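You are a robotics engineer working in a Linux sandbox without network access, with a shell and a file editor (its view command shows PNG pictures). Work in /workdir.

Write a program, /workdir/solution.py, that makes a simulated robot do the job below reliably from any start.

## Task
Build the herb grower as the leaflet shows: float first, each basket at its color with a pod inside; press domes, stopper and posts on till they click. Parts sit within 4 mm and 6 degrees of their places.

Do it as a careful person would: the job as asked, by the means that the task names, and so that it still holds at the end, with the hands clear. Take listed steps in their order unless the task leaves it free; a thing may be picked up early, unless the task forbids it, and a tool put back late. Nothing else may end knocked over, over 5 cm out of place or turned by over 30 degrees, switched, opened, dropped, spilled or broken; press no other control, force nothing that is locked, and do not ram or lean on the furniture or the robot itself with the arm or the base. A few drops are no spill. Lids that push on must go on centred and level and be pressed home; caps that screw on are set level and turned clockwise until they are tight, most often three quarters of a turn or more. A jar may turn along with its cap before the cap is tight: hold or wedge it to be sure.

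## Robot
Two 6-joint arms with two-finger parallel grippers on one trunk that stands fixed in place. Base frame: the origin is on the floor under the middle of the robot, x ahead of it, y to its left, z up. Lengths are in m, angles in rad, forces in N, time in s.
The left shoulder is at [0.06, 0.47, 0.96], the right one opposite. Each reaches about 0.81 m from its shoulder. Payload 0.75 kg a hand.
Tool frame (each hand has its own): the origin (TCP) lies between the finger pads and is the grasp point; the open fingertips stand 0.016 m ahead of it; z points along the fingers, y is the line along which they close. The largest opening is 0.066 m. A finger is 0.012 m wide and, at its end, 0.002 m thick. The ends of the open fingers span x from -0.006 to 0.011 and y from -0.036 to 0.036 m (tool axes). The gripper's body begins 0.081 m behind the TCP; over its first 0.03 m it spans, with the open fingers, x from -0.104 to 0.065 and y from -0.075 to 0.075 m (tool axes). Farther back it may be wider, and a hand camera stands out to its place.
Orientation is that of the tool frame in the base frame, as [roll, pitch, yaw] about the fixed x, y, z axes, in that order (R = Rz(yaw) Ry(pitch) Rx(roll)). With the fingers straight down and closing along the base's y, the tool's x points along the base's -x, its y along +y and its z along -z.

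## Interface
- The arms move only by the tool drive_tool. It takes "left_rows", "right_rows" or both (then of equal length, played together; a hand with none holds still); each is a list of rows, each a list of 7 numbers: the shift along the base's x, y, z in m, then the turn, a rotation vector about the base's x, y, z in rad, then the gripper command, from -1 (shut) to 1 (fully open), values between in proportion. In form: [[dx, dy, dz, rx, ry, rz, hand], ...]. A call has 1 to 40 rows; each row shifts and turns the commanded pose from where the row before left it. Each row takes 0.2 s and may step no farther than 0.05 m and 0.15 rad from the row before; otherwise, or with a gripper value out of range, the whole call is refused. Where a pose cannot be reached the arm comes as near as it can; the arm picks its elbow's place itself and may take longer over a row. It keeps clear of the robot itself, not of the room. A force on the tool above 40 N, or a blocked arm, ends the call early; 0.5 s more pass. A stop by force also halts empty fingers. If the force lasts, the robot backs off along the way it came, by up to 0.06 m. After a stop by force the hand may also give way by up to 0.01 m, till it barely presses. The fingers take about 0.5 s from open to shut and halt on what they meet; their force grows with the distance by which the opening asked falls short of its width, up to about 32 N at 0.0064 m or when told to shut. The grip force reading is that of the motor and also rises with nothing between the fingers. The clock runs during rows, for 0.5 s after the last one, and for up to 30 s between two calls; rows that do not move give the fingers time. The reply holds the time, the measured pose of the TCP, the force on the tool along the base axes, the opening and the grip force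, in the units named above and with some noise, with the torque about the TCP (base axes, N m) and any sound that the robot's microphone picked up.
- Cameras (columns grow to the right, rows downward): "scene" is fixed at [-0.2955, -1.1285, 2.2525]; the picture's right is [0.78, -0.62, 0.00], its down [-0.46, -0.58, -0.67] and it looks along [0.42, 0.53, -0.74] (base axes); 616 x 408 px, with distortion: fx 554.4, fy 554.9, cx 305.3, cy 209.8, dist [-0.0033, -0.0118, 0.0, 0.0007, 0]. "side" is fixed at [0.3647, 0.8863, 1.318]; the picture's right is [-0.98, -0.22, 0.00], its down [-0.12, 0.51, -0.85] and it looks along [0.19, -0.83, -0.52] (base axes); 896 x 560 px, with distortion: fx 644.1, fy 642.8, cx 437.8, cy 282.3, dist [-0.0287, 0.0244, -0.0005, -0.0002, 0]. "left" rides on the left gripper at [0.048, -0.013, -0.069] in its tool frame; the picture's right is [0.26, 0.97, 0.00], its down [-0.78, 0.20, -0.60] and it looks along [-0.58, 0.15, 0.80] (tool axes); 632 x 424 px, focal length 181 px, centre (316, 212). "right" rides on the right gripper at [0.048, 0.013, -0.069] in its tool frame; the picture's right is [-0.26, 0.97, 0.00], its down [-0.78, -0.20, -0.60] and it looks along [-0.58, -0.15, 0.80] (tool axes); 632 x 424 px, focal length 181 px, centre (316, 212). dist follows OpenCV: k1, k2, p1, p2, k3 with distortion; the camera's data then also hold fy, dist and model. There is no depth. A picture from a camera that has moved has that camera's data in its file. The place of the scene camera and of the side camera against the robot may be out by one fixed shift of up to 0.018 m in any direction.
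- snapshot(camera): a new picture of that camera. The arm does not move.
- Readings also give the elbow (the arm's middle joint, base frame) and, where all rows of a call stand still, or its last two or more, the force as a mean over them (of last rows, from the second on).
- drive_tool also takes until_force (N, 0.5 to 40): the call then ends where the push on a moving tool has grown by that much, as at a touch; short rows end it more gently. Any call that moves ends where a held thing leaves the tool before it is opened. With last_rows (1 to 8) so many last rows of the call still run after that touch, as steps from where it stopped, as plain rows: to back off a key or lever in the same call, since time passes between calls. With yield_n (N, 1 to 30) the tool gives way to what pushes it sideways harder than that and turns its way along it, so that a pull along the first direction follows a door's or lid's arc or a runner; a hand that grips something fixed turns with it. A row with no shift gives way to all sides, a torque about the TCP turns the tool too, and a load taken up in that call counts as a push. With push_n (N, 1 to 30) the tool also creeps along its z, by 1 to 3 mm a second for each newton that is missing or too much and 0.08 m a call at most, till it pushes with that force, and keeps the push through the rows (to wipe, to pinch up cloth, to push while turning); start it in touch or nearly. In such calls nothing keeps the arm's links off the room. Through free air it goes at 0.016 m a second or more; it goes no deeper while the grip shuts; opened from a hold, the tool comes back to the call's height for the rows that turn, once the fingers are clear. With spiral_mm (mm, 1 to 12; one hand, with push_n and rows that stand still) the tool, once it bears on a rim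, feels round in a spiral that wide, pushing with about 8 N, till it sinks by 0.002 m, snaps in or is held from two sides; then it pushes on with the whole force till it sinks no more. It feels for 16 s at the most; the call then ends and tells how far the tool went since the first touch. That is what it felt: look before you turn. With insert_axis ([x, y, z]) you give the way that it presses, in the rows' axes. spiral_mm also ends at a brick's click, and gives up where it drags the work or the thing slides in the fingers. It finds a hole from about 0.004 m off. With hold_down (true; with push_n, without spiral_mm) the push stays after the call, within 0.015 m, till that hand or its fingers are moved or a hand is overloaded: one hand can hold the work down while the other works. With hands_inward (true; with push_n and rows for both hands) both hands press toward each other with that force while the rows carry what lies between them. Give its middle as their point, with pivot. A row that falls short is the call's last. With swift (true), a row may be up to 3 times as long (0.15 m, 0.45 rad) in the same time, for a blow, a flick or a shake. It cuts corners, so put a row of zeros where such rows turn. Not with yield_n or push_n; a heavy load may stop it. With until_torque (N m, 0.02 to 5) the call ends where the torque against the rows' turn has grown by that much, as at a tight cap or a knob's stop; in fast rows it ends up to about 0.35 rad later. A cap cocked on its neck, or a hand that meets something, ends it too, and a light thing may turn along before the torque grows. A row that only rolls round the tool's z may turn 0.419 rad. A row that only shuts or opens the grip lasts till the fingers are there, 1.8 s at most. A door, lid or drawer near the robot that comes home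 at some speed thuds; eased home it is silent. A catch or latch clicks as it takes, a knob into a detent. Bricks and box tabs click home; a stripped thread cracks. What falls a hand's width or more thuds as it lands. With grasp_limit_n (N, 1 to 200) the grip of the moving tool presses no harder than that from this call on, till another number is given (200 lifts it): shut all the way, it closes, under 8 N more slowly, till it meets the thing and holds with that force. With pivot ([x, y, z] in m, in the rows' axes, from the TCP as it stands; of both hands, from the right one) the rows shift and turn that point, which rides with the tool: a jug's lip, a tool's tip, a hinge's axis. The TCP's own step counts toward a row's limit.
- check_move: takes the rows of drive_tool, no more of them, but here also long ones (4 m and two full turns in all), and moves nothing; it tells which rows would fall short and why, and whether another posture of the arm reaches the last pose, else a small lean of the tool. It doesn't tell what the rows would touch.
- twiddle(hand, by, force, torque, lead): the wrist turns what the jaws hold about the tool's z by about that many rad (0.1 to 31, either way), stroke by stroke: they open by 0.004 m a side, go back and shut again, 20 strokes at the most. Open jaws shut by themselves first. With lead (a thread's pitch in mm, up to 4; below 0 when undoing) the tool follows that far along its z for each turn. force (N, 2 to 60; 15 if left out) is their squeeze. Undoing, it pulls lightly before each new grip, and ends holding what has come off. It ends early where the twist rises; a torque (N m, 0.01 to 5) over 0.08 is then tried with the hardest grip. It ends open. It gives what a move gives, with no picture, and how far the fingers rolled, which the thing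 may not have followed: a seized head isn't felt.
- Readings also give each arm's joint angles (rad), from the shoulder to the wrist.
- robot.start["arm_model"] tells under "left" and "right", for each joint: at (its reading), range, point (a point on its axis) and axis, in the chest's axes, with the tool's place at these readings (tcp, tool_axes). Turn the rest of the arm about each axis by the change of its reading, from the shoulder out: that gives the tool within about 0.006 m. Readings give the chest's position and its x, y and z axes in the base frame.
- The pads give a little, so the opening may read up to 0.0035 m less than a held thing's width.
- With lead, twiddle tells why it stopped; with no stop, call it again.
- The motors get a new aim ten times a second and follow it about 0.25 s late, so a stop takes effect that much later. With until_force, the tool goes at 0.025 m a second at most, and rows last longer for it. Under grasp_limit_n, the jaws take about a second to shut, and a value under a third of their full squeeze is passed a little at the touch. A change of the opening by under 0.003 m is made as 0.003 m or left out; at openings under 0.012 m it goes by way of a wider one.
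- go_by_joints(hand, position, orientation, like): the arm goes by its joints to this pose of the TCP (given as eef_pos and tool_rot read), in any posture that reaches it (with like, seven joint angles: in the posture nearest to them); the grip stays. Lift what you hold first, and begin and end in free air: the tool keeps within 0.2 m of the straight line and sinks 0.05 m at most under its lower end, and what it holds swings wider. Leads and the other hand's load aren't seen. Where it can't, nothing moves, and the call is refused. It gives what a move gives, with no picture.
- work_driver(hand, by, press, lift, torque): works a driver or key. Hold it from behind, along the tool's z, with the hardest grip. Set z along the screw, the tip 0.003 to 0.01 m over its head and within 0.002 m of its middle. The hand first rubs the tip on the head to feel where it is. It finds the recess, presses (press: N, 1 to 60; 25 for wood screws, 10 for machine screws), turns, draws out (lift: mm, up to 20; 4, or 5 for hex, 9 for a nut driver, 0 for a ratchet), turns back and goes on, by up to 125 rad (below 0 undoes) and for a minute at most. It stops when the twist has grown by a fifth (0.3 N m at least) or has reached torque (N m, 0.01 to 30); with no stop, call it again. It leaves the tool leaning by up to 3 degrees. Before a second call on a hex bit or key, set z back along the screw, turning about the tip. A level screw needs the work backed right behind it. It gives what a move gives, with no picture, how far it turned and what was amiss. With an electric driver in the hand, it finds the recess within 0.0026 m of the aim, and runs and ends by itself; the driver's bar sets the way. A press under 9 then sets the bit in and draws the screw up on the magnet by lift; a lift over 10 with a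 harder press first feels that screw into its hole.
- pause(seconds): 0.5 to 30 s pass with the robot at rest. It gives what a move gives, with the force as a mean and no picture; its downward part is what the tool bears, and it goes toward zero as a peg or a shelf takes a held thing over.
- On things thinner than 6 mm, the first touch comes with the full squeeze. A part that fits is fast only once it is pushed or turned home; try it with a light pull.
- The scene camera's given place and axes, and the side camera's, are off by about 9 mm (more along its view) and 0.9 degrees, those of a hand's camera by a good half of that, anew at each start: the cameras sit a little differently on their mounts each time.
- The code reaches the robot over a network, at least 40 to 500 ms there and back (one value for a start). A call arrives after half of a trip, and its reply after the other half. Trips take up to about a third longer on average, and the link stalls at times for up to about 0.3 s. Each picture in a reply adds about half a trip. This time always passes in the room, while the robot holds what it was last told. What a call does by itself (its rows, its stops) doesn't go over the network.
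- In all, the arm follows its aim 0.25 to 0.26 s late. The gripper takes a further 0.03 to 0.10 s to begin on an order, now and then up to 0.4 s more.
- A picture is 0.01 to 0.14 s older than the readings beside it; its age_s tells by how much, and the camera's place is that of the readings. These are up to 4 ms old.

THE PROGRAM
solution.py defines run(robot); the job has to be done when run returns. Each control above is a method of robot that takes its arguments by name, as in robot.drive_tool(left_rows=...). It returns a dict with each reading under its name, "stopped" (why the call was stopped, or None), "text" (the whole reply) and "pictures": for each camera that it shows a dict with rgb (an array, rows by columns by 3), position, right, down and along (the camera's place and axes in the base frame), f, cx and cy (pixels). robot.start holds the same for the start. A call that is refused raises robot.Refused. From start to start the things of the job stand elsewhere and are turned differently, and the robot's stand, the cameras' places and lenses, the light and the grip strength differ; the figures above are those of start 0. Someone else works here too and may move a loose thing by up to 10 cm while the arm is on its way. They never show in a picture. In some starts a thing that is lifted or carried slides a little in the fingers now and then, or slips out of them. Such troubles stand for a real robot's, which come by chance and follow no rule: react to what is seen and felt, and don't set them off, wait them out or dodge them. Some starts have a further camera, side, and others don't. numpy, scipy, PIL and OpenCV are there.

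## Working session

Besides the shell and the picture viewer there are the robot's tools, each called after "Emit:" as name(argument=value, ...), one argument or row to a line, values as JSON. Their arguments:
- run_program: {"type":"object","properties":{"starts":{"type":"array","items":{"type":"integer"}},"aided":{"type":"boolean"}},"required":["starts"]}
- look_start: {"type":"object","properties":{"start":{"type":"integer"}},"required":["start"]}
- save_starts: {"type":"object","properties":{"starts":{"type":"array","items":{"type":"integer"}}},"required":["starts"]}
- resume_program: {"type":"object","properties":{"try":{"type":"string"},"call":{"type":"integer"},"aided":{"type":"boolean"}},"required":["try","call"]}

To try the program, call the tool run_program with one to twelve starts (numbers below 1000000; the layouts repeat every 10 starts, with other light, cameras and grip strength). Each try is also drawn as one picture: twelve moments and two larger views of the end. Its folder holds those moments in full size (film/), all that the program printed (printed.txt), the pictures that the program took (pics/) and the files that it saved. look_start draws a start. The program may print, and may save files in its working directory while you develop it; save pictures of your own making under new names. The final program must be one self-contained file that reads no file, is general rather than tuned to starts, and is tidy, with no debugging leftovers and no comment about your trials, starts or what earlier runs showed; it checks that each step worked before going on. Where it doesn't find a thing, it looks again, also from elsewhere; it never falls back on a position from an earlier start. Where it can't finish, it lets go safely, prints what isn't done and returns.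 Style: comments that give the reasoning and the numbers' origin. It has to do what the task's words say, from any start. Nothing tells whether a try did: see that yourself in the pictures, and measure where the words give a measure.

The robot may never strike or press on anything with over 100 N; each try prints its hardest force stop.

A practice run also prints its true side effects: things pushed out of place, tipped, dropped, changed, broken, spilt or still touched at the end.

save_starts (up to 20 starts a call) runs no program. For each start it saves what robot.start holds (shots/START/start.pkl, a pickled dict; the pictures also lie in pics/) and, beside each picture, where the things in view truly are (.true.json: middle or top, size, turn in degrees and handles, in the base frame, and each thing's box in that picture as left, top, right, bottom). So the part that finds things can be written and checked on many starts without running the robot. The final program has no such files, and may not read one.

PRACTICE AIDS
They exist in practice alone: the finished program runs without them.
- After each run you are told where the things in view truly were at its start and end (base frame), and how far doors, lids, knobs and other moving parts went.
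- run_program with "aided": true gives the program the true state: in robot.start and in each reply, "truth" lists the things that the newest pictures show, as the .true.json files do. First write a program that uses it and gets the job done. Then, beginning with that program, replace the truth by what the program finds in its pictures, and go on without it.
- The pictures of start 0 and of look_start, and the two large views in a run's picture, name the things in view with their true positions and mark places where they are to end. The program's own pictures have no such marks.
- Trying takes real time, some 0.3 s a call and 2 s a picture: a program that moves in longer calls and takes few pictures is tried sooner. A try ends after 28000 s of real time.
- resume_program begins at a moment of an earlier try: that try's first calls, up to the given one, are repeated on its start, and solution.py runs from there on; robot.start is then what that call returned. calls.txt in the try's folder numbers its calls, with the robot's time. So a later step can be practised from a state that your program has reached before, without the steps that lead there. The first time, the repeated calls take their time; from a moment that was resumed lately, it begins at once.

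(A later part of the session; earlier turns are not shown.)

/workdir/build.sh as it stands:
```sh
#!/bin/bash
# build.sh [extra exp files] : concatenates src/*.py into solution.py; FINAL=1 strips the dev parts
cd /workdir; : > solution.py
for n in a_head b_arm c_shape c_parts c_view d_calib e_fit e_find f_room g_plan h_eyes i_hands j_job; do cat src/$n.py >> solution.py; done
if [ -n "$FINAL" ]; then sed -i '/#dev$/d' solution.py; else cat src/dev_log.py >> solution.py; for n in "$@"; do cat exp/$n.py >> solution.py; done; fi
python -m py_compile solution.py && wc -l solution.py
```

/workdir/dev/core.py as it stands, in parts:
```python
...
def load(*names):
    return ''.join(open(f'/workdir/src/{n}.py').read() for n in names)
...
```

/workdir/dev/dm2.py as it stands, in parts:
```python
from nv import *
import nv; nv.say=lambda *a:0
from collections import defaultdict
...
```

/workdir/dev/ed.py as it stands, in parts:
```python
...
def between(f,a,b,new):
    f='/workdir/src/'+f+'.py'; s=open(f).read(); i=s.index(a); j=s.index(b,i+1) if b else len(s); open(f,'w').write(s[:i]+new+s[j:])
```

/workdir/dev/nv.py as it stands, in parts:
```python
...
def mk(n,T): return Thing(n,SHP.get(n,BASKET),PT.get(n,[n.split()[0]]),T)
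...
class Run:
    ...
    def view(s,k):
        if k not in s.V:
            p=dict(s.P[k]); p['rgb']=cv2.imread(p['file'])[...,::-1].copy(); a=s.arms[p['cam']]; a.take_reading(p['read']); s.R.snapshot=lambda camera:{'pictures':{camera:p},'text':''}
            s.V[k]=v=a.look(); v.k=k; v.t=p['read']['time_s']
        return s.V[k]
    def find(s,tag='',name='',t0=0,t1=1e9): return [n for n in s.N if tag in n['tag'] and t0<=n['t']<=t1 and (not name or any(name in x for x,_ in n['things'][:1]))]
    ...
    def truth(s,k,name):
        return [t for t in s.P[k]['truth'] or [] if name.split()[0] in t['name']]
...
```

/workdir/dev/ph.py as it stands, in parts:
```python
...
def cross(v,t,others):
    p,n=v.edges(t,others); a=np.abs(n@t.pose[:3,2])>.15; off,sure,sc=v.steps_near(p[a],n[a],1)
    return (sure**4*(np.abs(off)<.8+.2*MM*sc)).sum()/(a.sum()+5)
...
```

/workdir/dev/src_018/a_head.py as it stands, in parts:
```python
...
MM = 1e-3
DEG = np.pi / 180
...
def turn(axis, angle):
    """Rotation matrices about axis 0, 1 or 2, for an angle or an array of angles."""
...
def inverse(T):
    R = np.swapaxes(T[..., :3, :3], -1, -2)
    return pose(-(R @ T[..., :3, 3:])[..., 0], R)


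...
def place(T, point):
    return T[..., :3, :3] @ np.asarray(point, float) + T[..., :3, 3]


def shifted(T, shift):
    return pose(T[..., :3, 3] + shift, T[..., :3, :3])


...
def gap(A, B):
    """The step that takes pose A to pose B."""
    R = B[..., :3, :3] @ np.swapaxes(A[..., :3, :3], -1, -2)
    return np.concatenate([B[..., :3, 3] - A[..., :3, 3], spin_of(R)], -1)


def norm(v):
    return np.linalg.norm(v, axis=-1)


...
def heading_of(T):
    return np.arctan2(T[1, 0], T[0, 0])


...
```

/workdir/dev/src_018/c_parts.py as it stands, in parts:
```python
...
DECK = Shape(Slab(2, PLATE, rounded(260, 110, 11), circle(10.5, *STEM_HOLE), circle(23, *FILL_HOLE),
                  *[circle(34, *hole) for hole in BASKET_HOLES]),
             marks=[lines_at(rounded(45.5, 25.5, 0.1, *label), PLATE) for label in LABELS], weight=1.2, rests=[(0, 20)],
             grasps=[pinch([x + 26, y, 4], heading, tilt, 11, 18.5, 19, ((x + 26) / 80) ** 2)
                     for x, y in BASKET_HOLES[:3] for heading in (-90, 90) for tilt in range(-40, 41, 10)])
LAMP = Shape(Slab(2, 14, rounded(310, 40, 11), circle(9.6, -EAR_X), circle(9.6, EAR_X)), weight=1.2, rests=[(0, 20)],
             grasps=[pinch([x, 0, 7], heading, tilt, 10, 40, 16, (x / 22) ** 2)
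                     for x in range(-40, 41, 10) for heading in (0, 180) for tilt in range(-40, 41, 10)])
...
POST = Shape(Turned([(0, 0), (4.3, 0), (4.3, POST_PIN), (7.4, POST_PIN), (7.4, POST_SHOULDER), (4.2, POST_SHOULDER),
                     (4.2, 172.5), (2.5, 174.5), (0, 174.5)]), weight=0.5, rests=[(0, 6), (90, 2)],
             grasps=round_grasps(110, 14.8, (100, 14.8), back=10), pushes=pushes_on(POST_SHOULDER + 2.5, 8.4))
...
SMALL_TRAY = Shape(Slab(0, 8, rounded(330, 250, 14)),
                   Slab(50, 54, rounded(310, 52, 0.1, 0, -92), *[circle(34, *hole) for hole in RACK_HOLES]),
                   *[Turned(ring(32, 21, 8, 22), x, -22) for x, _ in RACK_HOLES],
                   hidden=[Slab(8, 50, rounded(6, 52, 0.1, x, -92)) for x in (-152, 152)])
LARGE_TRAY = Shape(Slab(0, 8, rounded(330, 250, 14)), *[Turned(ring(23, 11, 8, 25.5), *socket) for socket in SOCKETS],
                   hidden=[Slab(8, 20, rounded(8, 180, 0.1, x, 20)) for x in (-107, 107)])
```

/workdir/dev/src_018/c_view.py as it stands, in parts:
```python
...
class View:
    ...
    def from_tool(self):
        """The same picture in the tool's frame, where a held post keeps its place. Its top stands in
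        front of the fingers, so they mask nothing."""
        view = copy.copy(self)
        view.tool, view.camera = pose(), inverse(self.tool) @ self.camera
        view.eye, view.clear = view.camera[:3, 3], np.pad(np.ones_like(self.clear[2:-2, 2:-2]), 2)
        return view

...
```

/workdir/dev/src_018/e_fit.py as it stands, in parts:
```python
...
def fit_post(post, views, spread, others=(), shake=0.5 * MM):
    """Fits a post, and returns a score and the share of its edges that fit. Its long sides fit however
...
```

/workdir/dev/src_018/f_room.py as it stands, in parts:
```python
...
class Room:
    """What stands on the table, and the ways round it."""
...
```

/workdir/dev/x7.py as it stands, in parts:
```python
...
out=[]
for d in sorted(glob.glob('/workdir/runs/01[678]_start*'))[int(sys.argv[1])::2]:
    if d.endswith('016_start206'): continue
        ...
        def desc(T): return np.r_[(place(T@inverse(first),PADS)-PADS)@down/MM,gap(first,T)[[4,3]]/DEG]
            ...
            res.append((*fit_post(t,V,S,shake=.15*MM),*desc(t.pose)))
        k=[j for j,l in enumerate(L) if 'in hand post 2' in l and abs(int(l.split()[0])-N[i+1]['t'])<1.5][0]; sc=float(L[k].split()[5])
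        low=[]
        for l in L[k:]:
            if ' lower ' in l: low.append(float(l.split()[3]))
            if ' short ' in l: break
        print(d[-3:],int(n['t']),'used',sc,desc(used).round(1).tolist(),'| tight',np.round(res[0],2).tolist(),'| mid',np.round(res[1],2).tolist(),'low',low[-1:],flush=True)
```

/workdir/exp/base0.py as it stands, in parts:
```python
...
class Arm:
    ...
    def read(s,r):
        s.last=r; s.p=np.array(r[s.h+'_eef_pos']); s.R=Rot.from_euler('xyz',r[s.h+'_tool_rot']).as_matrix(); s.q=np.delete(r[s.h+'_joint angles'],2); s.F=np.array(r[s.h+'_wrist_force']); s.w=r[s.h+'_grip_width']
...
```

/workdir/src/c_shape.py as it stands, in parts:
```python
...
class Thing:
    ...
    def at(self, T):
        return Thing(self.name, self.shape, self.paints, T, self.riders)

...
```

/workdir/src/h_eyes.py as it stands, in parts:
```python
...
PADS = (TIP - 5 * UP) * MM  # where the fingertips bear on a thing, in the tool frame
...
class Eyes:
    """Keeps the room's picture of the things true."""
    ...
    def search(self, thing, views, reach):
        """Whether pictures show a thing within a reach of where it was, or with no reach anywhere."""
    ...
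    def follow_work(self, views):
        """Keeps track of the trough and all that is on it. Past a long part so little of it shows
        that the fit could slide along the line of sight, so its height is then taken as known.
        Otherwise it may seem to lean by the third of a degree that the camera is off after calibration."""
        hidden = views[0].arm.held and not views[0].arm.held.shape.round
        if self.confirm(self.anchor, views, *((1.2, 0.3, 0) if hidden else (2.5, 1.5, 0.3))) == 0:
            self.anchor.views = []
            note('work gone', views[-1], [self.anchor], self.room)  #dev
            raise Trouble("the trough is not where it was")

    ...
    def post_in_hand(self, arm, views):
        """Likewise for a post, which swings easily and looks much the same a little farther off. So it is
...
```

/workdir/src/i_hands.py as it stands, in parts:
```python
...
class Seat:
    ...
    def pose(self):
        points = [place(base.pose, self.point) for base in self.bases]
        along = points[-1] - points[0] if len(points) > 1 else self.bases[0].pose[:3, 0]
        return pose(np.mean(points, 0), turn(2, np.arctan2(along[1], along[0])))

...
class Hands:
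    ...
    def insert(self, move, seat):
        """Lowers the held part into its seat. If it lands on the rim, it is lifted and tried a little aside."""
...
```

```bash
cd /workdir/dev && cat > x12.py <<'EOF'
from nv import *
r=Run('018_start324'); I=r.find('inspect','deck',2140,2200); prev=r.find('work gone')[0]
for grp in (I[:2],I[2:4]):
    room=Room(); room.table=prev['table']; room.things=[mk(*x) for x in prev['room']]
    deck=[t for t in room.things if t.shape is DECK][0]
    room.work=[t for t in room.things if norm((t.middle-deck.middle)[:2])<.15 and t.shape not in(SMALL_TRAY,LARGE_TRAY,LAMP) and not(t.shape is POST and t.pose[2,3]>.785)]
    V=[r.view(n['k']) for n in grp]; E=Eyes(room,list(r.arms.values())); t0=time.time()
    print(len(room.work),E.search(deck,V,0.02),deck.middle*1000,heading_of(deck.pose)/DEG,time.time()-t0,[(t['centre'],t['yaw'],t['tilt']) for t in r.truth(grp[-1]['k'],'deck')])
EOF
python x12.py
python - <<'EOF'
s=open('/workdir/dev/x7.py').read()
a=s.index("        res=[]"); b=s.index("        k=[j for j")
s=s[:a]+'''        arm.first_hold=arm.hold=first; arm.held=mk('post',first); Eyes.post_in_hand(None,arm,[r.view(n['k']),r.view(N[i+1]['k'])]); new=arm.hold; arm.held=None
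'''+s[b:]
s=s.replace("""'| tight',np.round(res[0],2).tolist(),'| mid',np.round(res[1],2).tolist()""","'new',desc(new).round(1).tolist()").replace("out=[]","import nv; nv.say=lambda *a:0")
open('/workdir/dev/x13.py','w').write(s)
EOF
(python x13.py 0 > /tmp/a0.txt 2>&1 & python x13.py 1 > /tmp/a1.txt 2>&1; wait); cat /tmp/a0.txt /tmp/a1.txt | python -c "
import sys,re,numpy as np
L=[l for l in sys.stdin if 'used' in l]; A=np.array([[float(x) for x in re.findall(r'-?\d+\.?\d*',l)][:10] for l in L]); ok=A[:,3]<10
print(len(A),A[ok,3:9].std(0).round(2))
for l,a in zip(L,A):
    if abs(a[3])>2.5 or abs(a[4])>1.2 or abs(a[6])>1.5 or abs(a[7])>1: print(l.strip())"
```

```text
locate deck 0.88 0.48 lean 0.57 [482.4 145.  812.6] [-62.6 -22.6   2.5]
17 True [482.4 145.  812.6] -154.55906982618478 0.7374436855316162 [([0.474, 0.146, 0.807], -154.0, 0)]
locate deck 0.94 0.5 lean 0.13 [482.  143.4 810.6] [-63.  -24.2   0.5]
17 True [482.  143.4 810.6] -154.66932118086933 0.7129147052764893 [([0.474, 0.146, 0.807], -154.0, 0)]
67 [1.45 0.78 0.35 2.63 0.89 0.35]
202 310 used 2.01 [-3.0, -0.2, -0.6] new [-2.8, -0.2, -0.6] low [0.86]
208 248 used 2.36 [-0.9, -1.0, 0.1] new [-0.8, -1.1, -0.0] low [10.58]
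208 411 used 2.49 [-0.9, 1.5, -0.1] new [-0.6, 1.5, -0.1] low [9.17]
210 363 used 2.25 [3.3, -0.1, 0.0] new [3.0, -0.3, -0.0] low [5.31]
304 2120 used 1.73 [-0.1, 3.0, 0.4] new [-1.0, 0.7, -0.0] low [17.19]
308 1899 used 1.69 [1.6, -1.8, -0.3] new [7.5, -4.1, -0.6] low [8.15]
317 2408 used 1.79 [4.4, -1.5, -0.2] new [7.7, -2.3, -0.3] low [4.64]
320 2000 used 1.84 [3.8, -0.9, -0.5] new [3.7, -0.9, -0.5] low [10.42]
322 1676 used 2.38 [-2.1, -0.8, -0.0] new [-2.0, -0.8, 0.1] low [9.15]
201 297 used 1.94 [-2.1, -0.0, -0.3] new [-1.7, -0.0, -0.4] low [4.8]
203 346 used 2.23 [19.0, -1.1, 0.2] new [19.2, -1.2, 0.1] low [2.81]
305 1982 used 1.63 [-0.5, -2.9, 0.0] new [16.7, -4.4, 0.1] low [17.35]
323 2371 used 1.79 [-2.9, -1.9, 0.0] new [-0.3, -1.2, 0.2] low [11.88]
323 2761 used 1.68 [-4.4, 1.1, 0.7] new [-0.0, -0.8, 0.4] low [8.62]
327 1960 used 1.64 [2.3, -0.9, -0.5] new [2.4, -0.9, -0.5] low [5.84]
329 1789 used 2.05 [1.6, 0.4, 0.2] new [1.7, 0.4, 0.1] low [10.65]
```

```bash
cd /workdir/dev && python - <<'EOF'
s=open('/workdir/dev/x7.py').read()
a=s.index("        res=[]"); b=s.index("        k=[j for j")
s=s[:a]+'''        res=[]
        for slide,swing,loose in [(0,0,.3),(-1,0,.3),(1,0,.3),(0,-.7,.3),(0,.7,.3),*itertools.product(range(-4,21,4),range(-15,16,3),[1])]:
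            t=mk('post',shifted(pose(PADS,turn(1,swing*DEG))@pose(-PADS)@first,slide*MM*down)); S=np.c_[np.diag([1*MM,.5*MM,1*MM,1*DEG,2*loose*DEG,1*DEG]),np.r_[2.5*loose*MM*down,0,0,0]]; S[:3,3:6]=np.cross(S[3:,3:6].T,t.pose[:3,3]-PADS).T
            res.append((*fit_post(t,V,S,shake=.15*MM),*desc(t.pose),*(place(t.pose@inverse(first),first[:3,3])-first[:3,3])@first[:3,:3]*1000))
'''+s[b:]
s=s[:s.index("        print(d[-3:]")]+"        out.append((d[-12:],int(n['t']),np.array(res),desc(used),low))\npickle.dump(out,open(f'/tmp/x14_{sys.argv[1]}.pkl','wb'))\n"
s=s.replace("01[678]_start","01[45678]_start").replace("and abs(int(l.split()[0])-N[i+1]['t'])<1.5][0]; sc=float(L[k].split()[5])","and abs(int(l.split()[0])-N[i+1]['t'])<1.5]\n        if not k: continue\n        k=k[0]")
open('/workdir/dev/x14.py','w').write(s)
EOF
(python x14.py 0 > /tmp/a0.txt 2>&1 & python x14.py 1 > /tmp/a1.txt 2>&1; wait); tail -n 3 /tmp/a0.txt /tmp/a1.txt; cat > x15.py <<'EOF'
import pickle,numpy as np
D=sum((pickle.load(open(f'/tmp/x14_{k}.pkl','rb')) for k in(0,1)),[]); print(len(D))
rows=[]
for d,t,R,used,low in D:
    near=(np.abs(R[:,2])<2)&(np.abs(R[:,3])<1.3); a=R[near][R[near,0].argmax()] if near.any() else R[0]; b=R[~near][R[~near,0].argmax()]
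    rows.append((b[0]-a[0],d,t,a[[0,1,2,3]].round(2).tolist(),b[[0,1,2,3]].round(2).tolist(),used.round(1).tolist(),low[-1:]))
for r in sorted(rows,reverse=True)[:22]: print(round(r[0],2),*r[1:])
EOF
python x15.py
```

```text
==> /tmp/a0.txt <==
  File "/workdir/util.py", line 7, in calls
    f=open(rundir(r)+'/log.pkl','rb'); L=[]
FileNotFoundError: [Errno 2] No such file or directory: '/workdir/runs/014_start4/log.pkl'

==> /tmp/a1.txt <==Traceback (most recent call last):
  File "/workdir/dev/x15.py", line 2, in <module>
    D=sum((pickle.load(open(f'/tmp/x14_{k}.pkl','rb')) for k in(0,1)),[]); print(len(D))
  File "/workdir/dev/x15.py", line 2, in <genexpr>
    D=sum((pickle.load(open(f'/tmp/x14_{k}.pkl','rb')) for k in(0,1)),[]); print(len(D))
                       ~~~~^^^^^^^^^^^^^^^^^^^^^^^^^^
FileNotFoundError: [Errno 2] No such file or directory: '/tmp/x14_0.pkl'
```

```bash
cd /workdir/dev && sed -i 's/01\[45678\]_start/01[5678]_start/' x14.py && (python x14.py 0 > /tmp/a0.txt 2>&1 & python x14.py 1 > /tmp/a1.txt 2>&1; wait); tail -n 3 /tmp/a0.txt /tmp/a1.txt; python x15.py
```

```text
==> /tmp/a0.txt <==

==> /tmp/a1.txt <==
67
0.53 016_start203 346 [1.89, 0.75, 0.77, 1.28] [2.42, 0.94, 19.19, -1.21] [19.0, -1.1, 0.2] [2.81]
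0.49 017_start308 1899 [1.43, 0.77, -1.82, 1.25] [1.93, 0.82, 7.45, -4.12] [1.6, -1.8, -0.3] [8.15]
0.42 016_start208 411 [2.1, 0.91, 0.62, 1.2] [2.52, 0.93, -0.61, 1.53] [-0.9, 1.5, -0.1] [9.17]
0.35 018_start327 1960 [1.32, 0.66, -1.71, 1.04] [1.67, 0.75, 2.42, -0.92] [2.3, -0.9, -0.5] [5.84]
0.27 017_start317 2408 [1.7, 0.76, -1.4, 0.11] [1.97, 0.81, 7.68, -2.25] [4.4, -1.5, -0.2] [4.64]
0.26 017_start305 1982 [1.63, 0.75, 1.97, -0.05] [1.89, 0.71, 16.72, -4.39] [-0.5, -2.9, 0.0] [17.35]
0.17 016_start210 363 [2.12, 0.82, 0.96, -0.25] [2.29, 0.93, 2.98, -0.34] [3.3, -0.1, 0.0] [5.31]
0.14 016_start202 370 [2.07, 0.84, -0.0, -0.06] [2.21, 0.89, -2.39, -0.36] [1.8, 0.0, 0.6] [8.41]
0.12 018_start320 2000 [1.81, 0.78, -0.86, 0.02] [1.93, 0.78, 7.23, -1.48] [3.8, -0.9, -0.5] [10.42]
0.08 017_start304 2120 [1.75, 0.81, -0.64, 0.66] [1.83, 0.8, 7.8, -2.26] [-0.1, 3.0, 0.4] [17.19]
0.07 018_start323 2371 [1.8, 0.76, -0.29, -1.19] [1.87, 0.85, -2.59, -0.44] [-2.9, -1.9, 0.0] [11.88]
0.03 016_start202 310 [1.97, 0.89, -1.12, -0.23] [2.0, 0.87, -2.85, -0.24] [-3.0, -0.2, -0.6] [0.86]
0.01 018_start322 1676 [2.39, 0.93, -1.32, -0.76] [2.4, 0.93, -2.04, -0.84] [-2.1, -0.8, -0.0] [9.15]
0.01 016_start209 606 [1.47, 0.68, -1.21, 0.06] [1.48, 0.64, 8.82, -2.54] [-1.0, 0.0, 0.7] [5.59]
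0.0 016_start201 297 [2.0, 0.85, -0.43, 0.01] [2.0, 0.83, 5.12, -0.41] [-2.1, -0.0, -0.3] [4.8]
-0.01 018_start323 2761 [1.78, 0.79, -0.51, -0.32] [1.77, 0.81, -4.41, 1.03] [-4.4, 1.1, 0.7] [8.62]
-0.03 017_start300 1879 [1.93, 0.77, -0.27, 0.4] [1.9, 0.84, 3.09, -0.2] [0.0, 0.7, 0.2] [9.77]
-0.06 018_start329 1789 [2.05, 0.81, 1.67, 0.38] [2.0, 0.8, 2.28, 0.03] [1.6, 0.4, 0.2] [10.65]
-0.06 017_start307 1950 [1.82, 0.86, 1.09, -0.16] [1.77, 0.77, 7.6, -2.32] [0.8, -0.1, -0.2] [4.86]
-0.06 017_start319 2244 [1.98, 0.86, -0.43, -0.74] [1.91, 0.78, 4.01, -0.74] [-0.4, -0.7, -0.0] [8.77]
-0.07 018_start320 1946 [2.08, 0.88, -0.32, 0.04] [2.01, 0.83, 13.37, -1.48] [0.7, 0.1, 0.3] [2.42]
-0.09 017_start304 2206 [1.95, 0.83, -0.85, -0.71] [1.86, 0.78, -2.03, -0.36] [-2.0, -0.4, -0.6] [4.3]
```

```bash
cd /workdir/dev && python - <<'EOF'
s=open('/workdir/dev/x14.py').read()
a=s.index("        for slide,swing,loose"); b=s.index("        k=[j for j")
s=s[:a]+'''        for sl,sw in((.2,.5),(.2,1.5),(.4,1)):
          for swing in(0,-1,1):
            t=mk('post',pose(PADS,turn(1,swing*DEG))@pose(-PADS)@first); S=np.zeros((6,6)); S[:3,:3]=np.c_[np.cross(down,[0,1,0])*.5,[0,.5,0],down*sl]*MM; S[3:,3:]=np.diag([.7,sw,1])*DEG; S[:3,3:6]=np.cross(S[3:,3:6].T,t.pose[:3,3]-PADS).T
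            res.append((*fit_post(t,V,S,shake=.15*MM),*desc(t.pose)))
'''+s[b:]
s=s.replace('x14_','x16_').replace('desc(used),low)','desc(used),low,float(L[k].split()[5]))')
open('/workdir/dev/x16.py','w').write(s)
EOF
(python x16.py 0 > /tmp/a0.txt 2>&1 & python x16.py 1 > /tmp/a1.txt 2>&1; wait); tail -n 3 /tmp/a0.txt /tmp/a1.txt; cat > x17.py <<'EOF'
import pickle,numpy as np
D=sum((pickle.load(open(f'/tmp/x16_{k}.pkl','rb')) for k in(0,1)),[]); print(len(D))
B=np.array([[R[3*j:3*j+3][R[3*j:3*j+3,0].argmax()] for j in range(3)] for d,t,R,u,l,s in D]); F=np.array([R[::3] for d,t,R,u,l,s in D])
print('best of 3',B.mean(0).round(2),B.std(0).round(2),'first',F.std(0).round(2),sep='\n')
for (d,t,R,u,l,s),b in sorted(zip(D,B),key=lambda x:x[1][0,0]-x[0][5])[:16]: print(d,t,s,u.round(1).tolist(),b[0].round(2).tolist(),b[2].round(2).tolist(),l[-1:])
EOF
python x17.py
```

```text
==> /tmp/a0.txt <==

==> /tmp/a1.txt <==
67
best of 3
[[ 2.08  0.87  0.03 -0.05  0.03]
 [ 2.06  0.86  0.03 -0.01  0.03]
 [ 2.09  0.87  0.06 -0.01  0.04]]
[[0.18 0.05 0.07 0.45 0.31]
 [0.19 0.05 0.07 0.49 0.32]
 [0.2  0.05 0.24 0.45 0.32]]
first
[[0.21 0.05 0.06 0.43 0.32]
 [0.21 0.06 0.06 0.52 0.32]
 [0.21 0.05 0.21 0.52 0.32]]
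016_start203 346 2.23 [19.0, -1.1, 0.2] [1.84, 0.75, 0.14, 1.37, 0.22] [1.89, 0.75, 0.42, 1.43, 0.36] [2.81]
016_start209 369 2.04 [0.4, -0.6, 0.1] [1.68, 0.74, 0.14, -0.22, 0.08] [1.71, 0.76, 0.46, -0.12, 0.12] [4.45]
016_start204 295 2.08 [0.4, 0.2, -0.1] [1.72, 0.85, 0.1, 0.17, -0.11] [1.7, 0.86, 0.05, 0.51, -0.09] [10.71]
018_start329 1845 2.25 [-1.1, -0.3, 0.7] [1.97, 0.87, 0.02, -0.13, 0.61] [1.99, 0.89, -0.18, -0.13, 0.64] [8.98]
017_start319 2181 2.31 [-1.2, -0.5, 0.0] [2.03, 0.88, 0.11, -0.37, 0.1] [1.97, 0.88, 0.46, -0.47, 0.1] [9.56]
017_start306 1888 2.34 [1.0, -0.3, 0.1] [2.06, 0.86, 0.12, -0.22, 0.14] [2.24, 0.91, 0.44, -0.19, 0.16] [3.27]
017_start301 2412 2.15 [-1.2, -0.7, 0.2] [1.89, 0.87, -0.03, -0.65, 0.22] [1.87, 0.86, -0.04, -0.82, 0.2] [10.69]
016_start210 363 2.25 [3.3, -0.1, 0.0] [2.01, 0.79, 0.15, 0.07, 0.08] [2.1, 0.82, 0.44, 0.1, 0.08] [5.31]
018_start322 1676 2.38 [-2.1, -0.8, -0.0] [2.14, 0.9, 0.04, -0.65, 0.12] [2.11, 0.89, 0.16, -0.69, 0.11] [9.15]
018_start328 1918 2.44 [-0.6, 0.1, 0.5] [2.2, 0.9, 0.03, 0.17, 0.64] [2.1, 0.9, 0.09, 0.04, 0.6] [5.07]
017_start309 1932 2.47 [-0.3, -0.9, 0.0] [2.24, 0.93, -0.02, -0.79, 0.01] [2.3, 0.93, -0.18, -0.76, 0.02] [4.0]
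018_start321 2580 2.27 [0.7, 0.0, 0.8] [2.05, 0.86, 0.13, -0.17, 0.81] [2.12, 0.87, 0.43, 0.0, 0.84] [5.95]
016_start200 292 2.39 [-1.5, -0.0, -0.5] [2.19, 0.93, -0.03, 0.22, -0.48] [2.29, 0.94, -0.22, 0.18, -0.47] [4.49]
016_start208 411 2.49 [-0.9, 1.5, -0.1] [2.29, 0.91, 0.07, 1.39, -0.14] [2.3, 0.91, 0.37, 1.41, -0.1] [9.17]
018_start321 2654 2.15 [0.8, -0.5, 0.4] [1.96, 0.78, 0.19, -0.01, 0.32] [2.18, 0.88, 0.59, -0.35, 0.29] [8.58]
016_start208 248 2.36 [-0.9, -1.0, 0.1] [2.17, 0.93, -0.03, -0.65, 0.06] [2.14, 0.93, 0.02, -1.0, 0.02] [10.58]
```

```bash
cd /workdir/dev && cat >> x17.py <<'EOF'
print()
for (d,t,R,u,l,s),b in zip(D,B):
    if abs(u[0])>2.2 or abs(u[1]-b[0,3])>.8: print(d,t,round(s-b[0,0],2),round(s-R[0,0],2),u.round(1).tolist(),b[0].round(2).tolist(),l[-1:])
EOF
python x17.py | tail -n +26
```

```text
016_start208 411 2.49 [-0.9, 1.5, -0.1] [2.29, 0.91, 0.07, 1.39, -0.14] [2.3, 0.91, 0.37, 1.41, -0.1] [9.17]
018_start321 2654 2.15 [0.8, -0.5, 0.4] [1.96, 0.78, 0.19, -0.01, 0.32] [2.18, 0.88, 0.59, -0.35, 0.29] [8.58]
016_start208 248 2.36 [-0.9, -1.0, 0.1] [2.17, 0.93, -0.03, -0.65, 0.06] [2.14, 0.93, 0.02, -1.0, 0.02] [10.58]

016_start200 1007 -0.17 -0.16 [2.1, -1.0, 0.2] [2.25, 0.91, -0.03, 0.56, 0.14] [8.36]
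016_start202 310 0.12 0.12 [-3.0, -0.2, -0.6] [1.89, 0.87, -0.0, -0.21, -0.73] [0.86]
016_start210 363 0.24 0.26 [3.3, -0.1, 0.0] [2.01, 0.79, 0.15, 0.07, 0.08] [5.31]
017_start304 2120 -0.18 -0.16 [-0.1, 3.0, 0.4] [1.91, 0.88, -0.01, 0.07, -0.09] [17.19]
017_start308 1899 -0.13 0.1 [1.6, -1.8, -0.3] [1.82, 0.87, -0.2, -0.9, -0.17] [8.15]
017_start317 2408 -0.27 -0.26 [4.4, -1.5, -0.2] [2.06, 0.84, 0.04, -0.2, 0.13] [4.64]
018_start320 2000 -0.24 -0.24 [3.8, -0.9, -0.5] [2.08, 0.86, 0.02, -0.15, -0.17] [10.42]
016_start203 346 0.39 0.39 [19.0, -1.1, 0.2] [1.84, 0.75, 0.14, 1.37, 0.22] [2.81]
017_start305 1982 -0.39 -0.36 [-0.5, -2.9, 0.0] [2.02, 0.88, -0.01, 0.06, 0.54] [17.35]
018_start323 2371 0.0 0.06 [-2.9, -1.9, 0.0] [1.79, 0.76, -0.01, -1.34, 0.21] [11.88]
018_start323 2761 -0.05 -0.03 [-4.4, 1.1, 0.7] [1.73, 0.76, -0.1, -0.14, 0.33] [8.62]
018_start327 1960 -0.28 -0.23 [2.3, -0.9, -0.5] [1.92, 0.84, -0.03, -0.38, -0.33] [5.84]
```

```bash
cd /workdir && python - <<'EOF'
import sys; sys.path.insert(0,'dev'); from ed import *
between('h_eyes','''        """Likewise for a post, which swings easily''','''        score, edges, hold = max(results''','''        """Likewise for a post, which swings easily and looks much the same a little farther off. So it is always
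        fitted afresh: from how it was taken, which leaves no doubt about its distance, and from all the ways
        it may have slipped since. By chance these score up to 0.3 more; a real slip gains over 0.5."""
        views, down, results = [view.from_tool() for view in views], -arm.first_hold[:3, 2], []
        slips = [(slide, swing, 1) for slide in range(-4, 21, 4) for swing in range(-15, 16, 3)]
        for slide, swing, slipped in [(0, swing, 0) for swing in (-1, 0, 1)] + slips:
            trial = arm.held.at(shifted(pose(PADS, turn(1, swing * DEG)) @ pose(-PADS) @ arm.first_hold, slide * MM * down))
            across, along, swivel = (1, 2.7, 2) if slipped else (0.5, 0.2, 0.5)
            S = block_diag(np.c_[across * np.cross(down, [0, 1, 0]), [0, 0.5, 0], along * down] * MM, np.diag([1, swivel, 1]) * DEG)
            S[:3, 3:] = np.cross(S[3:, 3:].T, trial.pose[:3, 3] - PADS).T
            score, edges = fit_post(trial, views, S, shake=0.15 * MM)
            slid = (place(trial.pose @ inverse(arm.first_hold), PADS) - PADS) @ down / MM
            swung = gap(arm.first_hold, trial.pose)[4] / DEG
            results.append((score - slipped * (0.1 + 0.02 * min(abs(swung), 6) + 0.03 * np.clip(abs(slid) - 2, 0, 6)), edges, trial.pose))
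''')
EOF
./build.sh; cd dev; (python x13.py 0 > /tmp/a0.txt 2>&1 & python x13.py 1 > /tmp/a1.txt 2>&1; wait); cat /tmp/a0.txt /tmp/a1.txt | python -c "
import sys,re,numpy as np
L=[l for l in sys.stdin if 'used' in l]; A=np.array([[float(x) for x in re.findall(r'-?\d+\.?\d*',l)][:10] for l in L]); ok=A[:,3]<10
print(len(A),A[ok,3:9].std(0).round(2))
for l,a in zip(L,A):
    if abs(a[6])>1.2 or abs(a[7])>.9: print(l.strip())"
```

```text
2546 solution.py
67 [1.45 0.78 0.35 0.68 0.45 0.35]
208 248 used 2.36 [-0.9, -1.0, 0.1] new [-0.8, -1.1, -0.0] low [10.58]
208 411 used 2.49 [-0.9, 1.5, -0.1] new [-0.6, 1.5, -0.1] low [9.17]
210 363 used 2.25 [3.3, -0.1, 0.0] new [3.0, -0.3, -0.0] low [5.31]
322 1676 used 2.38 [-2.1, -0.8, -0.0] new [-1.9, -0.8, 0.1] low [9.15]
333 1879 used 2.28 [-1.4, -0.2, -0.5] new [-1.5, -0.3, -0.5] low [6.07]
203 346 used 2.23 [19.0, -1.1, 0.2] new [19.2, -1.2, 0.1] low [2.81]
209 369 used 2.04 [0.4, -0.6, 0.1] new [1.5, 0.1, 0.2] low [4.45]
301 2412 used 2.15 [-1.2, -0.7, 0.2] new [-1.3, -0.8, 0.2] low [10.69]
309 1843 used 2.25 [-1.3, -0.2, -0.2] new [-1.6, -0.3, -0.1] low [9.22]
309 1932 used 2.47 [-0.3, -0.9, 0.0] new [-0.4, -1.0, 0.0] low [4.0]
323 2371 used 1.79 [-2.9, -1.9, 0.0] new [-0.0, -1.3, 0.2] low [11.88]
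```

```bash
cd /workdir && grep -n "stopped\|TROUBLE\|=====" runs/018_start322/out.txt | cut -c1-170 | sed -n 10,40p; awk '$1>=1080 && $1<=1345' runs/018_start322/out.txt | grep -v "^[0-9]* *\[" | cut -c1-150 | head -110
```

```text
419:918 ===== pod in the red basket
455:984 ===== dome on the green basket
509:1059 ===== dome on the purple basket
564:1145    ! 593 stopped in row 4 (left hand): the force on the tool passed its limit at 40 N (the readings are from after the stop); the commanded pose is now the measu
567:1148 TROUBLE the dome does not click
582:1172 ===== dome on the yellow basket
613:1245 TROUBLE the dome is not where it was
648:1312    ! 683 stopped in row 12 (right hand): the force on the tool passed its limit at 42 N (the readings are from after the stop); the commanded pose is now the mea
651:1315 TROUBLE the dome does not click
665:1344    ! 701 stopped in row 10 (right hand): the force on the tool passed its limit at 46 N (the readings are from after the stop); the commanded pose is now the mea
668:1348 TROUBLE the dome does not click
724:1459 ===== dome on the red basket
782:1572 ===== stopper
807:1623 ===== post
836:1696 ===== post
868:1755 ===== lamp bar
1085 in hand dome 0 0.7 0.47 first 0.7 0.47 [1.4 0.  1. ] [ 0.6 -0.2 -0.4] w 40.2
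1085 confirm deck 0.93 1 [0.3 0.3 0.3] [0.  0.  0.2]
1085 confirm purple basket 0.91 0.82 [ 0.1  0.2 -0. ] [ 0.  -0.  -1.9]
1089 above (0, 0) [-0.6 -0.2 19.2 -3.9  2.4 -4.7] tilt 34.64
1091 lower 6.0 12.6 [ 0.6  0.6 12.6  6.8 -3.9  1.7] [-9.7, -12.5, 9.3]
1092 lower 6.0 12.51 [ 0.8  0.7 12.5  7.4 -3.1  1.6] [-4.6, -5.1, 9.8]
1092 short 12.51 [ 0.8  0.7 12.5  7.4 -3.1  1.6]
1095 in hand dome 0 0.73 0.5 first 0.73 0.5 [ 1.3 -0.   1.1] [ 0.3  0.5 -0.1] w 40.2
1095 confirm deck 0.9 1 [-0.  -0.1  0.1] [-0. -0. -0.]
1095 confirm purple basket 0.9 0.64 [ 0.4 -0.1 -0.1] [ 0.   0.  -1.5]
1099 above (0, 0) [-0.3 -0.  16.8 -3.6 -1.1  5.9] tilt 35.31
1100 lower 6.0 10.98 [  1.5   1.   10.9   9.1 -10.5  -2.2] [7.5, 7.9, 8.2]
1101 lower 6.0 10.98 [ 1.5  1.2 10.9  5.2 -4.4  2.3] [-14.9, -18.8, 4.1]
1101 short 10.98 [ 1.5  1.2 10.9  5.2 -4.4  2.3]
1104 in hand dome 0 0.72 0.53 first 0.72 0.53 [ 1.4 -0.3  1. ] [-0.9  1.   0.7] w 40.2
1104 confirm deck 0.94 1 [-0.2  0.1 -0. ] [0.  0.  0.2]
1104 confirm purple basket 0.92 0.72 [ 0.1 -0.3 -0. ] [-0.   0.  -0.7]
1108 above (1.5, 0) [-0.4 -0.4 17.2  0.   5.2 -3. ] tilt 35.87
1109 lower 6.0 5.48 [-0.5 -1.   5.5 -7.7  2.   1.1] [-1.0, 0.2, 6.1]
1110 lower 1.5 5.18 [-0.2 -0.7  5.2 -7.6  2.1  1.5] [-2.1, -4.3, 9.4]
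1111 lower 1.5 5.0 [ 0.  -0.6  5.  -6.1  0.8  1.5] [-4.2, -5.3, 10.7]
1113 lower -3.0 5.25 [ 0.6 -0.1  5.2 -0.9 -0.8  1.1] [-7.2, -9.3, 14.9]
1114 press 4.5 [-0.2 -0.3  0.   4.2  1.9 -5.5] [6.4, 6.6, 14.2] 40.2
1115 press 9.0 [-0.4 -1.  -0.3 -0.7  5.5 -6.5] [-6.0, -8.9, 12.6] 40.2
1116 press 13.5 [-0.4 -1.3 -0.3  0.3 10.  -5.3] [-10.0, -12.1, 19.9] 40.2
1118 short 4.81 [-0.1 -0.8  4.9 -4.2  8.1 -2. ]
1133 confirm deck 0.69 1 [0.4 3.1 4.3] [ 0.   0.  -0.2]
1137 lower 3.0 4.21 [ 0.3  0.3  4.2 -0.5  1.8  6.2] [1.0, -1.5, 4.0]
1138 lower -3.0 1.3 [ 0.9 -0.3  1.3 -4.7 -1.1  2.5] [-1.5, 0.8, 8.2]
1140 press 6 [ 0.2 -0.2 -0.3 -0.1  2.8  0.7] [-9.4, 6.9, 11.8] 0.0
1141 press 11 [-0.9  0.3 -0.6  2.5  5.8  0.6] [7.2, -6.1, 10.8] 0.0
1142 press 16 [-2.3  0.6 -1.3  4.5  8.1 -1.6] [11.1, -9.2, 17.2] 0.0
1144 press 21 [-3.1  0.1 -2.1  5.9  9.6 -3.4] [-17.7, 14.5, 31.1] 0.0
1145    ! 593 stopped in row 4 (left hand): the force on the tool passed its limit at 40 N (the readings are from after the stop); the commanded pose 
1145 press 26 [-3.1  0.  -1.8  8.2  6.2 -5.4] [8.1, -6.8, 1.7] 0.0
1146 pushed dome [-2.1 -0.3 -0.6  6.2  5.2 -3. ]
1148 TROUBLE the dome does not click
1154 confirm deck 0.58 1 [-0.3  1.2  2.4] [ 0. -0. -0.]
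1154 locate dome 0.78 0.44 lean 1.61 [499.3  78.  837.7] [-0.6 -2.1  0.1]
1154 seated? dome [-0.3 -3.2 -2.3] 0.0 [0. 0.]
1159 confirm deck 0.52 1 [ 2.5 -2.  -0.2] [ 0.  -0.   0.1]
1165 lower 3.0 4.68 [ 0.5 -0.4  4.7  1.8  2.7  3. ] [3.3, -2.2, 4.2]
1166 lower -3.0 -1.21 [ 0.4  0.1 -1.2 -0.   0.4  3.7] [1.2, -1.1, 4.3]
1167 lower -6.0 -2.39 [ 1.1 -0.6 -2.4 -2.6 -2.7  4.3] [12.3, -8.0, 9.6]
1168 press 6 [ 0.3  0.1 -0.4  0.9  0.5 -1.8] [-3.5, 2.3, 12.4] 0.0
1169    ! 609 heard: snap
1169 press 11 [-0.4  0.5 -1.1  2.5  0.7  2.5] [-4.5, 3.4, 18.5] 0.0
1171 pushed dome [ 1.   0.2 -0.6  5.2  0.2  5.4]
1172 ===== dome on the yellow basket
1185 locate dome 0.63 0.79 lean 3.86 [ 665.3 -259.4  765.2] [ 1.5 -1.1 -1.7]
1185 confirm stopper hidden
1185 confirm dome 0.65 1 [ 0.4 -0.5 -0.1] [-2.1  0.2  0. ]
1185 pick dome right 2.77
1193 confirm dome 0.61 1 [-0.9 -0.  -0. ] [0.  0.  0.1]
1200 down [-3.6 -0.7 -1.9 -0.7  9.7  2. ] tilt 30.0
1202 down [-1.2 -0.7  0.3  1.7  1.1 -2.4] tilt 30.0
1204 shut dome 40.2 41.0 32.6 [-1.3 -1.1  0.  -0.2  1.9  0.2]
1206 in hand dome 0 0.45 0.25 first 0.45 0.25 [-0.4 -0.1 -0.4] [-0.  -0.1  0.1] w 40.2
1206 picked dome askew True False -0.8 0.45
1206 place dome right False 4.14
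1223 in hand dome 0 0.44 0.57 first 0.44 0.57 [-0.9  0.4 -0.1] [-0.2 -0.2 -0.1] w 40.2
1226 lower 3.0 1.92 [ 0.   1.1  1.9 -0.7 -2.9  5.2] [-7.3, -4.2, 5.6]
1227 lower -2.5 -0.2 [ 0.7  1.  -0.2  1.7 -2.6 -2.2] [-6.3, -4.5, 9.9]
1227 set down [ 0.7  1.  -0.2  1.7 -2.6 -2.2] [ 474.  -136.   739.5]
1232 confirm dome 0.48 1 [-0.8  2.7  0.1] [ 0.   0.  -0.2]
1232 pick dome right 3.17
1240 locate dome 0.63 0.72 lean 4.92 [ 474.8 -134.1  757.7] [ 0.7 -2.1  1.5]
1240 confirm stopper 0.92 0.86 [0.4 0.  0.1] [0.  0.  0.1]
1240 pick dome right 2.77
1245 confirm dome 0.47 1 [-0.4  2.5  0. ] [0.  0.  0.5]
1245 TROUBLE the dome is not where it was
1252 locate dome 0.61 0.68 lean 8.24 [ 474.6 -134.6  757.8] [ 0.3 -3.   0.1]
1252 confirm stopper 0.91 0.85 [-0.2  0.   0. ] [0. 0. 0.]
1252 pick dome right 3.07
1259 confirm dome 0.48 1 [-0.3  1.5  0.1] [ 0.1  0.1 -0.1]
1264 down [-0.6  0.  -0.1  0.9 -3.   0.8] tilt 37.2
1266 shut dome 40.4 41.0 33.6 [-0.6  0.3 -0.2  2.6 -3.   1.4]
1268 in hand dome 0 0.47 0.72 first 0.47 0.72 [-1.4  0.4 -0.1] [-0.3 -0.1 -0.2] w 40.4
1268 picked dome askew False True -0.6 0.47
1268 place dome right True 2.2
1274 in hand dome 0 0.54 0.2 first 0.54 0.2 [-0.8  0.4  0.1] [-0.7  0.2 -0.3] w 40.2
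1274 confirm deck 0.7 1 [-0.7 -1.2 -0.5] [ 0.  -0.  -0.2]
1274 confirm yellow basket 0.7 0.68 [-0.4 -1.  -0.1] [ 1.6 -2.8 -0.4]
1279 above (0, 0) [ 0.9 -0.2 18.4  1.6  0.8 -0.6] tilt 29.6
1281 lower 6.0 8.25 [-0.9 -0.2  8.2  3.5  2.3  3.6] [-1.5, -1.1, 6.6]
1282 lower 1.5 6.97 [-0.1  1.   6.9  5.8 -0.9  0.8] [-12.0, -13.0, 8.2]
1283 lower 1.5 6.97 [-0.   1.1  6.9  6.  -1.9  0.2] [-9.8, -10.9, 8.8]
1284 press 4.5 [-0.1 -1.2 -0.8 -6.2 -1.7  1.1] [-1.2, -2.3, 11.0] 39.8
1286 press 9.0 [ -0.3  -2.1  -1.7 -15.3  -4.5   4. ] [-8.7, -9.2, 16.5] 39.8
1288 press 13.5 [ -0.9  -3.7  -5.3 -35.   -9.7  17. ] [-5.5, -4.8, 20.3] 39.8
1289 short 1.22 [ -1.1  -2.4   1.4 -30.4 -12.6  17. ]
1296 confirm deck 0.51 1 [ 0.3 -1.9  0.2] [ 0.  -0.   0.1]
1299 lower 3.0 3.06 [ 0.4  0.1  3.1 -2.4  0.3 -1.6] [1.7, 4.2, 4.6]
1300 lower -3.0 1.88 [ 2.9 -0.9  1.9  3.1 -4.5 -4.8] [4.1, 2.1, 7.8]
1301 press 6 [ 0.1 -0.1 -0.4 -5.7 -7.9  5.2] [-4.3, -3.0, 12.6] 0.0
1303 press 11 [ -0.1  -0.4  -0.3 -16.5 -13.7  11.7] [-2.6, -1.6, 18.5] 0.0
1306 press 16 [ -0.3  -0.9  -0.5 -26.7 -19.   12.6] [-4.4, -4.7, 24.0] 0.0
1309 press 21 [ -1.   -2.5  -0.4 -37.7 -19.9  19.2] [-3.1, -1.2, 34.3] 0.0
1312    ! 683 stopped in row 12 (right hand): the force on the tool passed its limit at 42 N (the readings are from after the stop); the commanded pos
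1312 press 26 [ -0.   -3.1   0.4 -50.5 -31.2  27. ] [5.3, 6.5, 0.8] 0.0
1313 pushed dome [  2.8  -4.    2.3 -48.7 -34.3  22.6]
1315 TROUBLE the dome does not click
1322 confirm deck 0.55 1 [-1.7 -0.  -1.8] [ 0.   0.  -0.5]
1322 locate dome 0.73 0.22 lean 5.1 [480.9  24.1 842.4] [-0.1 -1.2  2.4]
1322 seated? dome [ 1.7 -1.1  4.2] 0.0 [0. 0.]
1328 confirm deck 0.67 1 [ 0.4 -0.6 -0.2] [-0.  -0.   0.6]
1333 lower 3.0 4.71 [-0.1  0.1  4.7 -0.9 -2.7  3.5] [1.7, 1.9, 4.1]
1334 lower -3.0 -0.39 [ 0.1  0.2 -0.4  1.1 -3.6  2. ] [2.6, 2.5, 5.0]
1335 press 6 [-0.1 -0.  -0.5 -4.5 -4.2  1.1] [-6.3, -6.8, 9.7] 0.0
1336 press 11 [ -0.2  -0.3  -0.5 -12.7 -11.3   4.2] [-0.7, 0.5, 19.5] 0.0
```

```bash
cd /workdir && cat dev/fake2.py | head -50; timeout 550 python dev/fake2.py 20 2>&1 | tail -5 | cut -c1-200
```

```text
# kinematic stand-in with blind vision stubs: catches plain bugs in planning/handling. usage: fake2.py 20 21 ..
import sys,os,pickle,numpy as np,time
sys.path.insert(0,'/workdir/dev')
from fake import *
D='/tmp/f'+sys.argv[1]; os.makedirs(D,exist_ok=True); os.chdir(D)
for k in('pose','norm','UP','MM','DEG','lean_of'): globals()[k]=G[k]
def go(s):
    r=R(f'/workdir/runs/007_start{s}'); F=pickle.load(open(f'/workdir/runs/007_start{s}/found.pkl','rb')); G['_D'].clear()
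    for p in r.start['pictures'].values(): p['rgb']=np.zeros((424,632,3),np.uint8)
    def stock(j):
        by={}
        for n,T in F: by.setdefault(n,[]).append(T)
        for n,L in dict(trough=[j.trough],deck=[j.deck],lamp=[j.lamp],float=[j.float],stopper=[j.stopper],pod=j.pods,dome=j.domes,post=j.posts,small=j.trays[:1],large=j.trays[1:],leaflet=[j.leaflet],**{c:[b] for c,b in zip(G['COLOURS'],j.baskets)}).items():
            for t,T in zip(L,by[n]):
                t.pose=T; t.pose=G['levelled'](t); j.room.things.append(t)
        j.room.table=np.mean([t.pose[2,3] for t in j.trays]); j.room.work=[j.trough]
        t=j.stopper; on=j.room.distance((t.middle*[1,1,0]+(j.room.table+.004)*UP)[None],[t],False)[0]<0
        t.pose=t.shape.resting(t.middle*[1,1,0]+(j.room.table+.008*on)*UP,*((np.pi/2,np.arctan2(t.pose[1,2],t.pose[0,2])) if s in(25,26) else ()))
        if j.lamp.pose[:3,0]@j.deck.pose[:3,0]<0: j.lamp.pose=j.lamp.pose@pose(R=G['turn'](2,np.pi))
        for a in j.arms: a.paints=np.float32(list(G['PAINTS'].values())); j.hands.rise(a,max(1.04-a.tcp[2],.005))
    G['Job'].take_stock=stock
    G['fit']=lambda t,*a,**k:1.; G['likeness']=lambda *a:.5; G['guesses']=lambda *a:[]; G['Eyes'].find_post=lambda *a:True; G['fit_post']=lambda *a,**k:(2,1)
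    take=G.setdefault('_take',G['Hands'].take)
    def take2(h,t,m): r.w=m.grasp.width or .03; return take(h,t,m)
    G['Hands'].take=take2
    drive=r.drive_tool
    def d2(**kw):
        o=drive(**kw)
        for h in r.a:
            if o[h+'_grip_width']<1e-4: o[h+'_grip_width']=r.w
        o['text']='heard: snap' if np.random.rand()<.15 else ''; return o
    r.drive_tool=d2; G['note']=lambda *a:0
    t=time.time(); G['run'](r); print(s,'sim',round(r.t),'cpu',round(time.time()-t)); os.system(f"grep -v '!' out.txt > out{s}.txt; grep -E 'TROUBLE|pull|improv' out{s}.txt")
for s in sys.argv[1:]: go(int(s))
15 pull? worst inf 1.12 [-60.  60.   0.   0.   0.   0.]
44 pull? worst 1.12 1.12 [-0. -0.  0.  0.  0.  0.]
638 improvise yellow basket [24.  6.  0. 11. 17. 41. 46. 48.] 3.9
20 sim 2059 cpu 32
```

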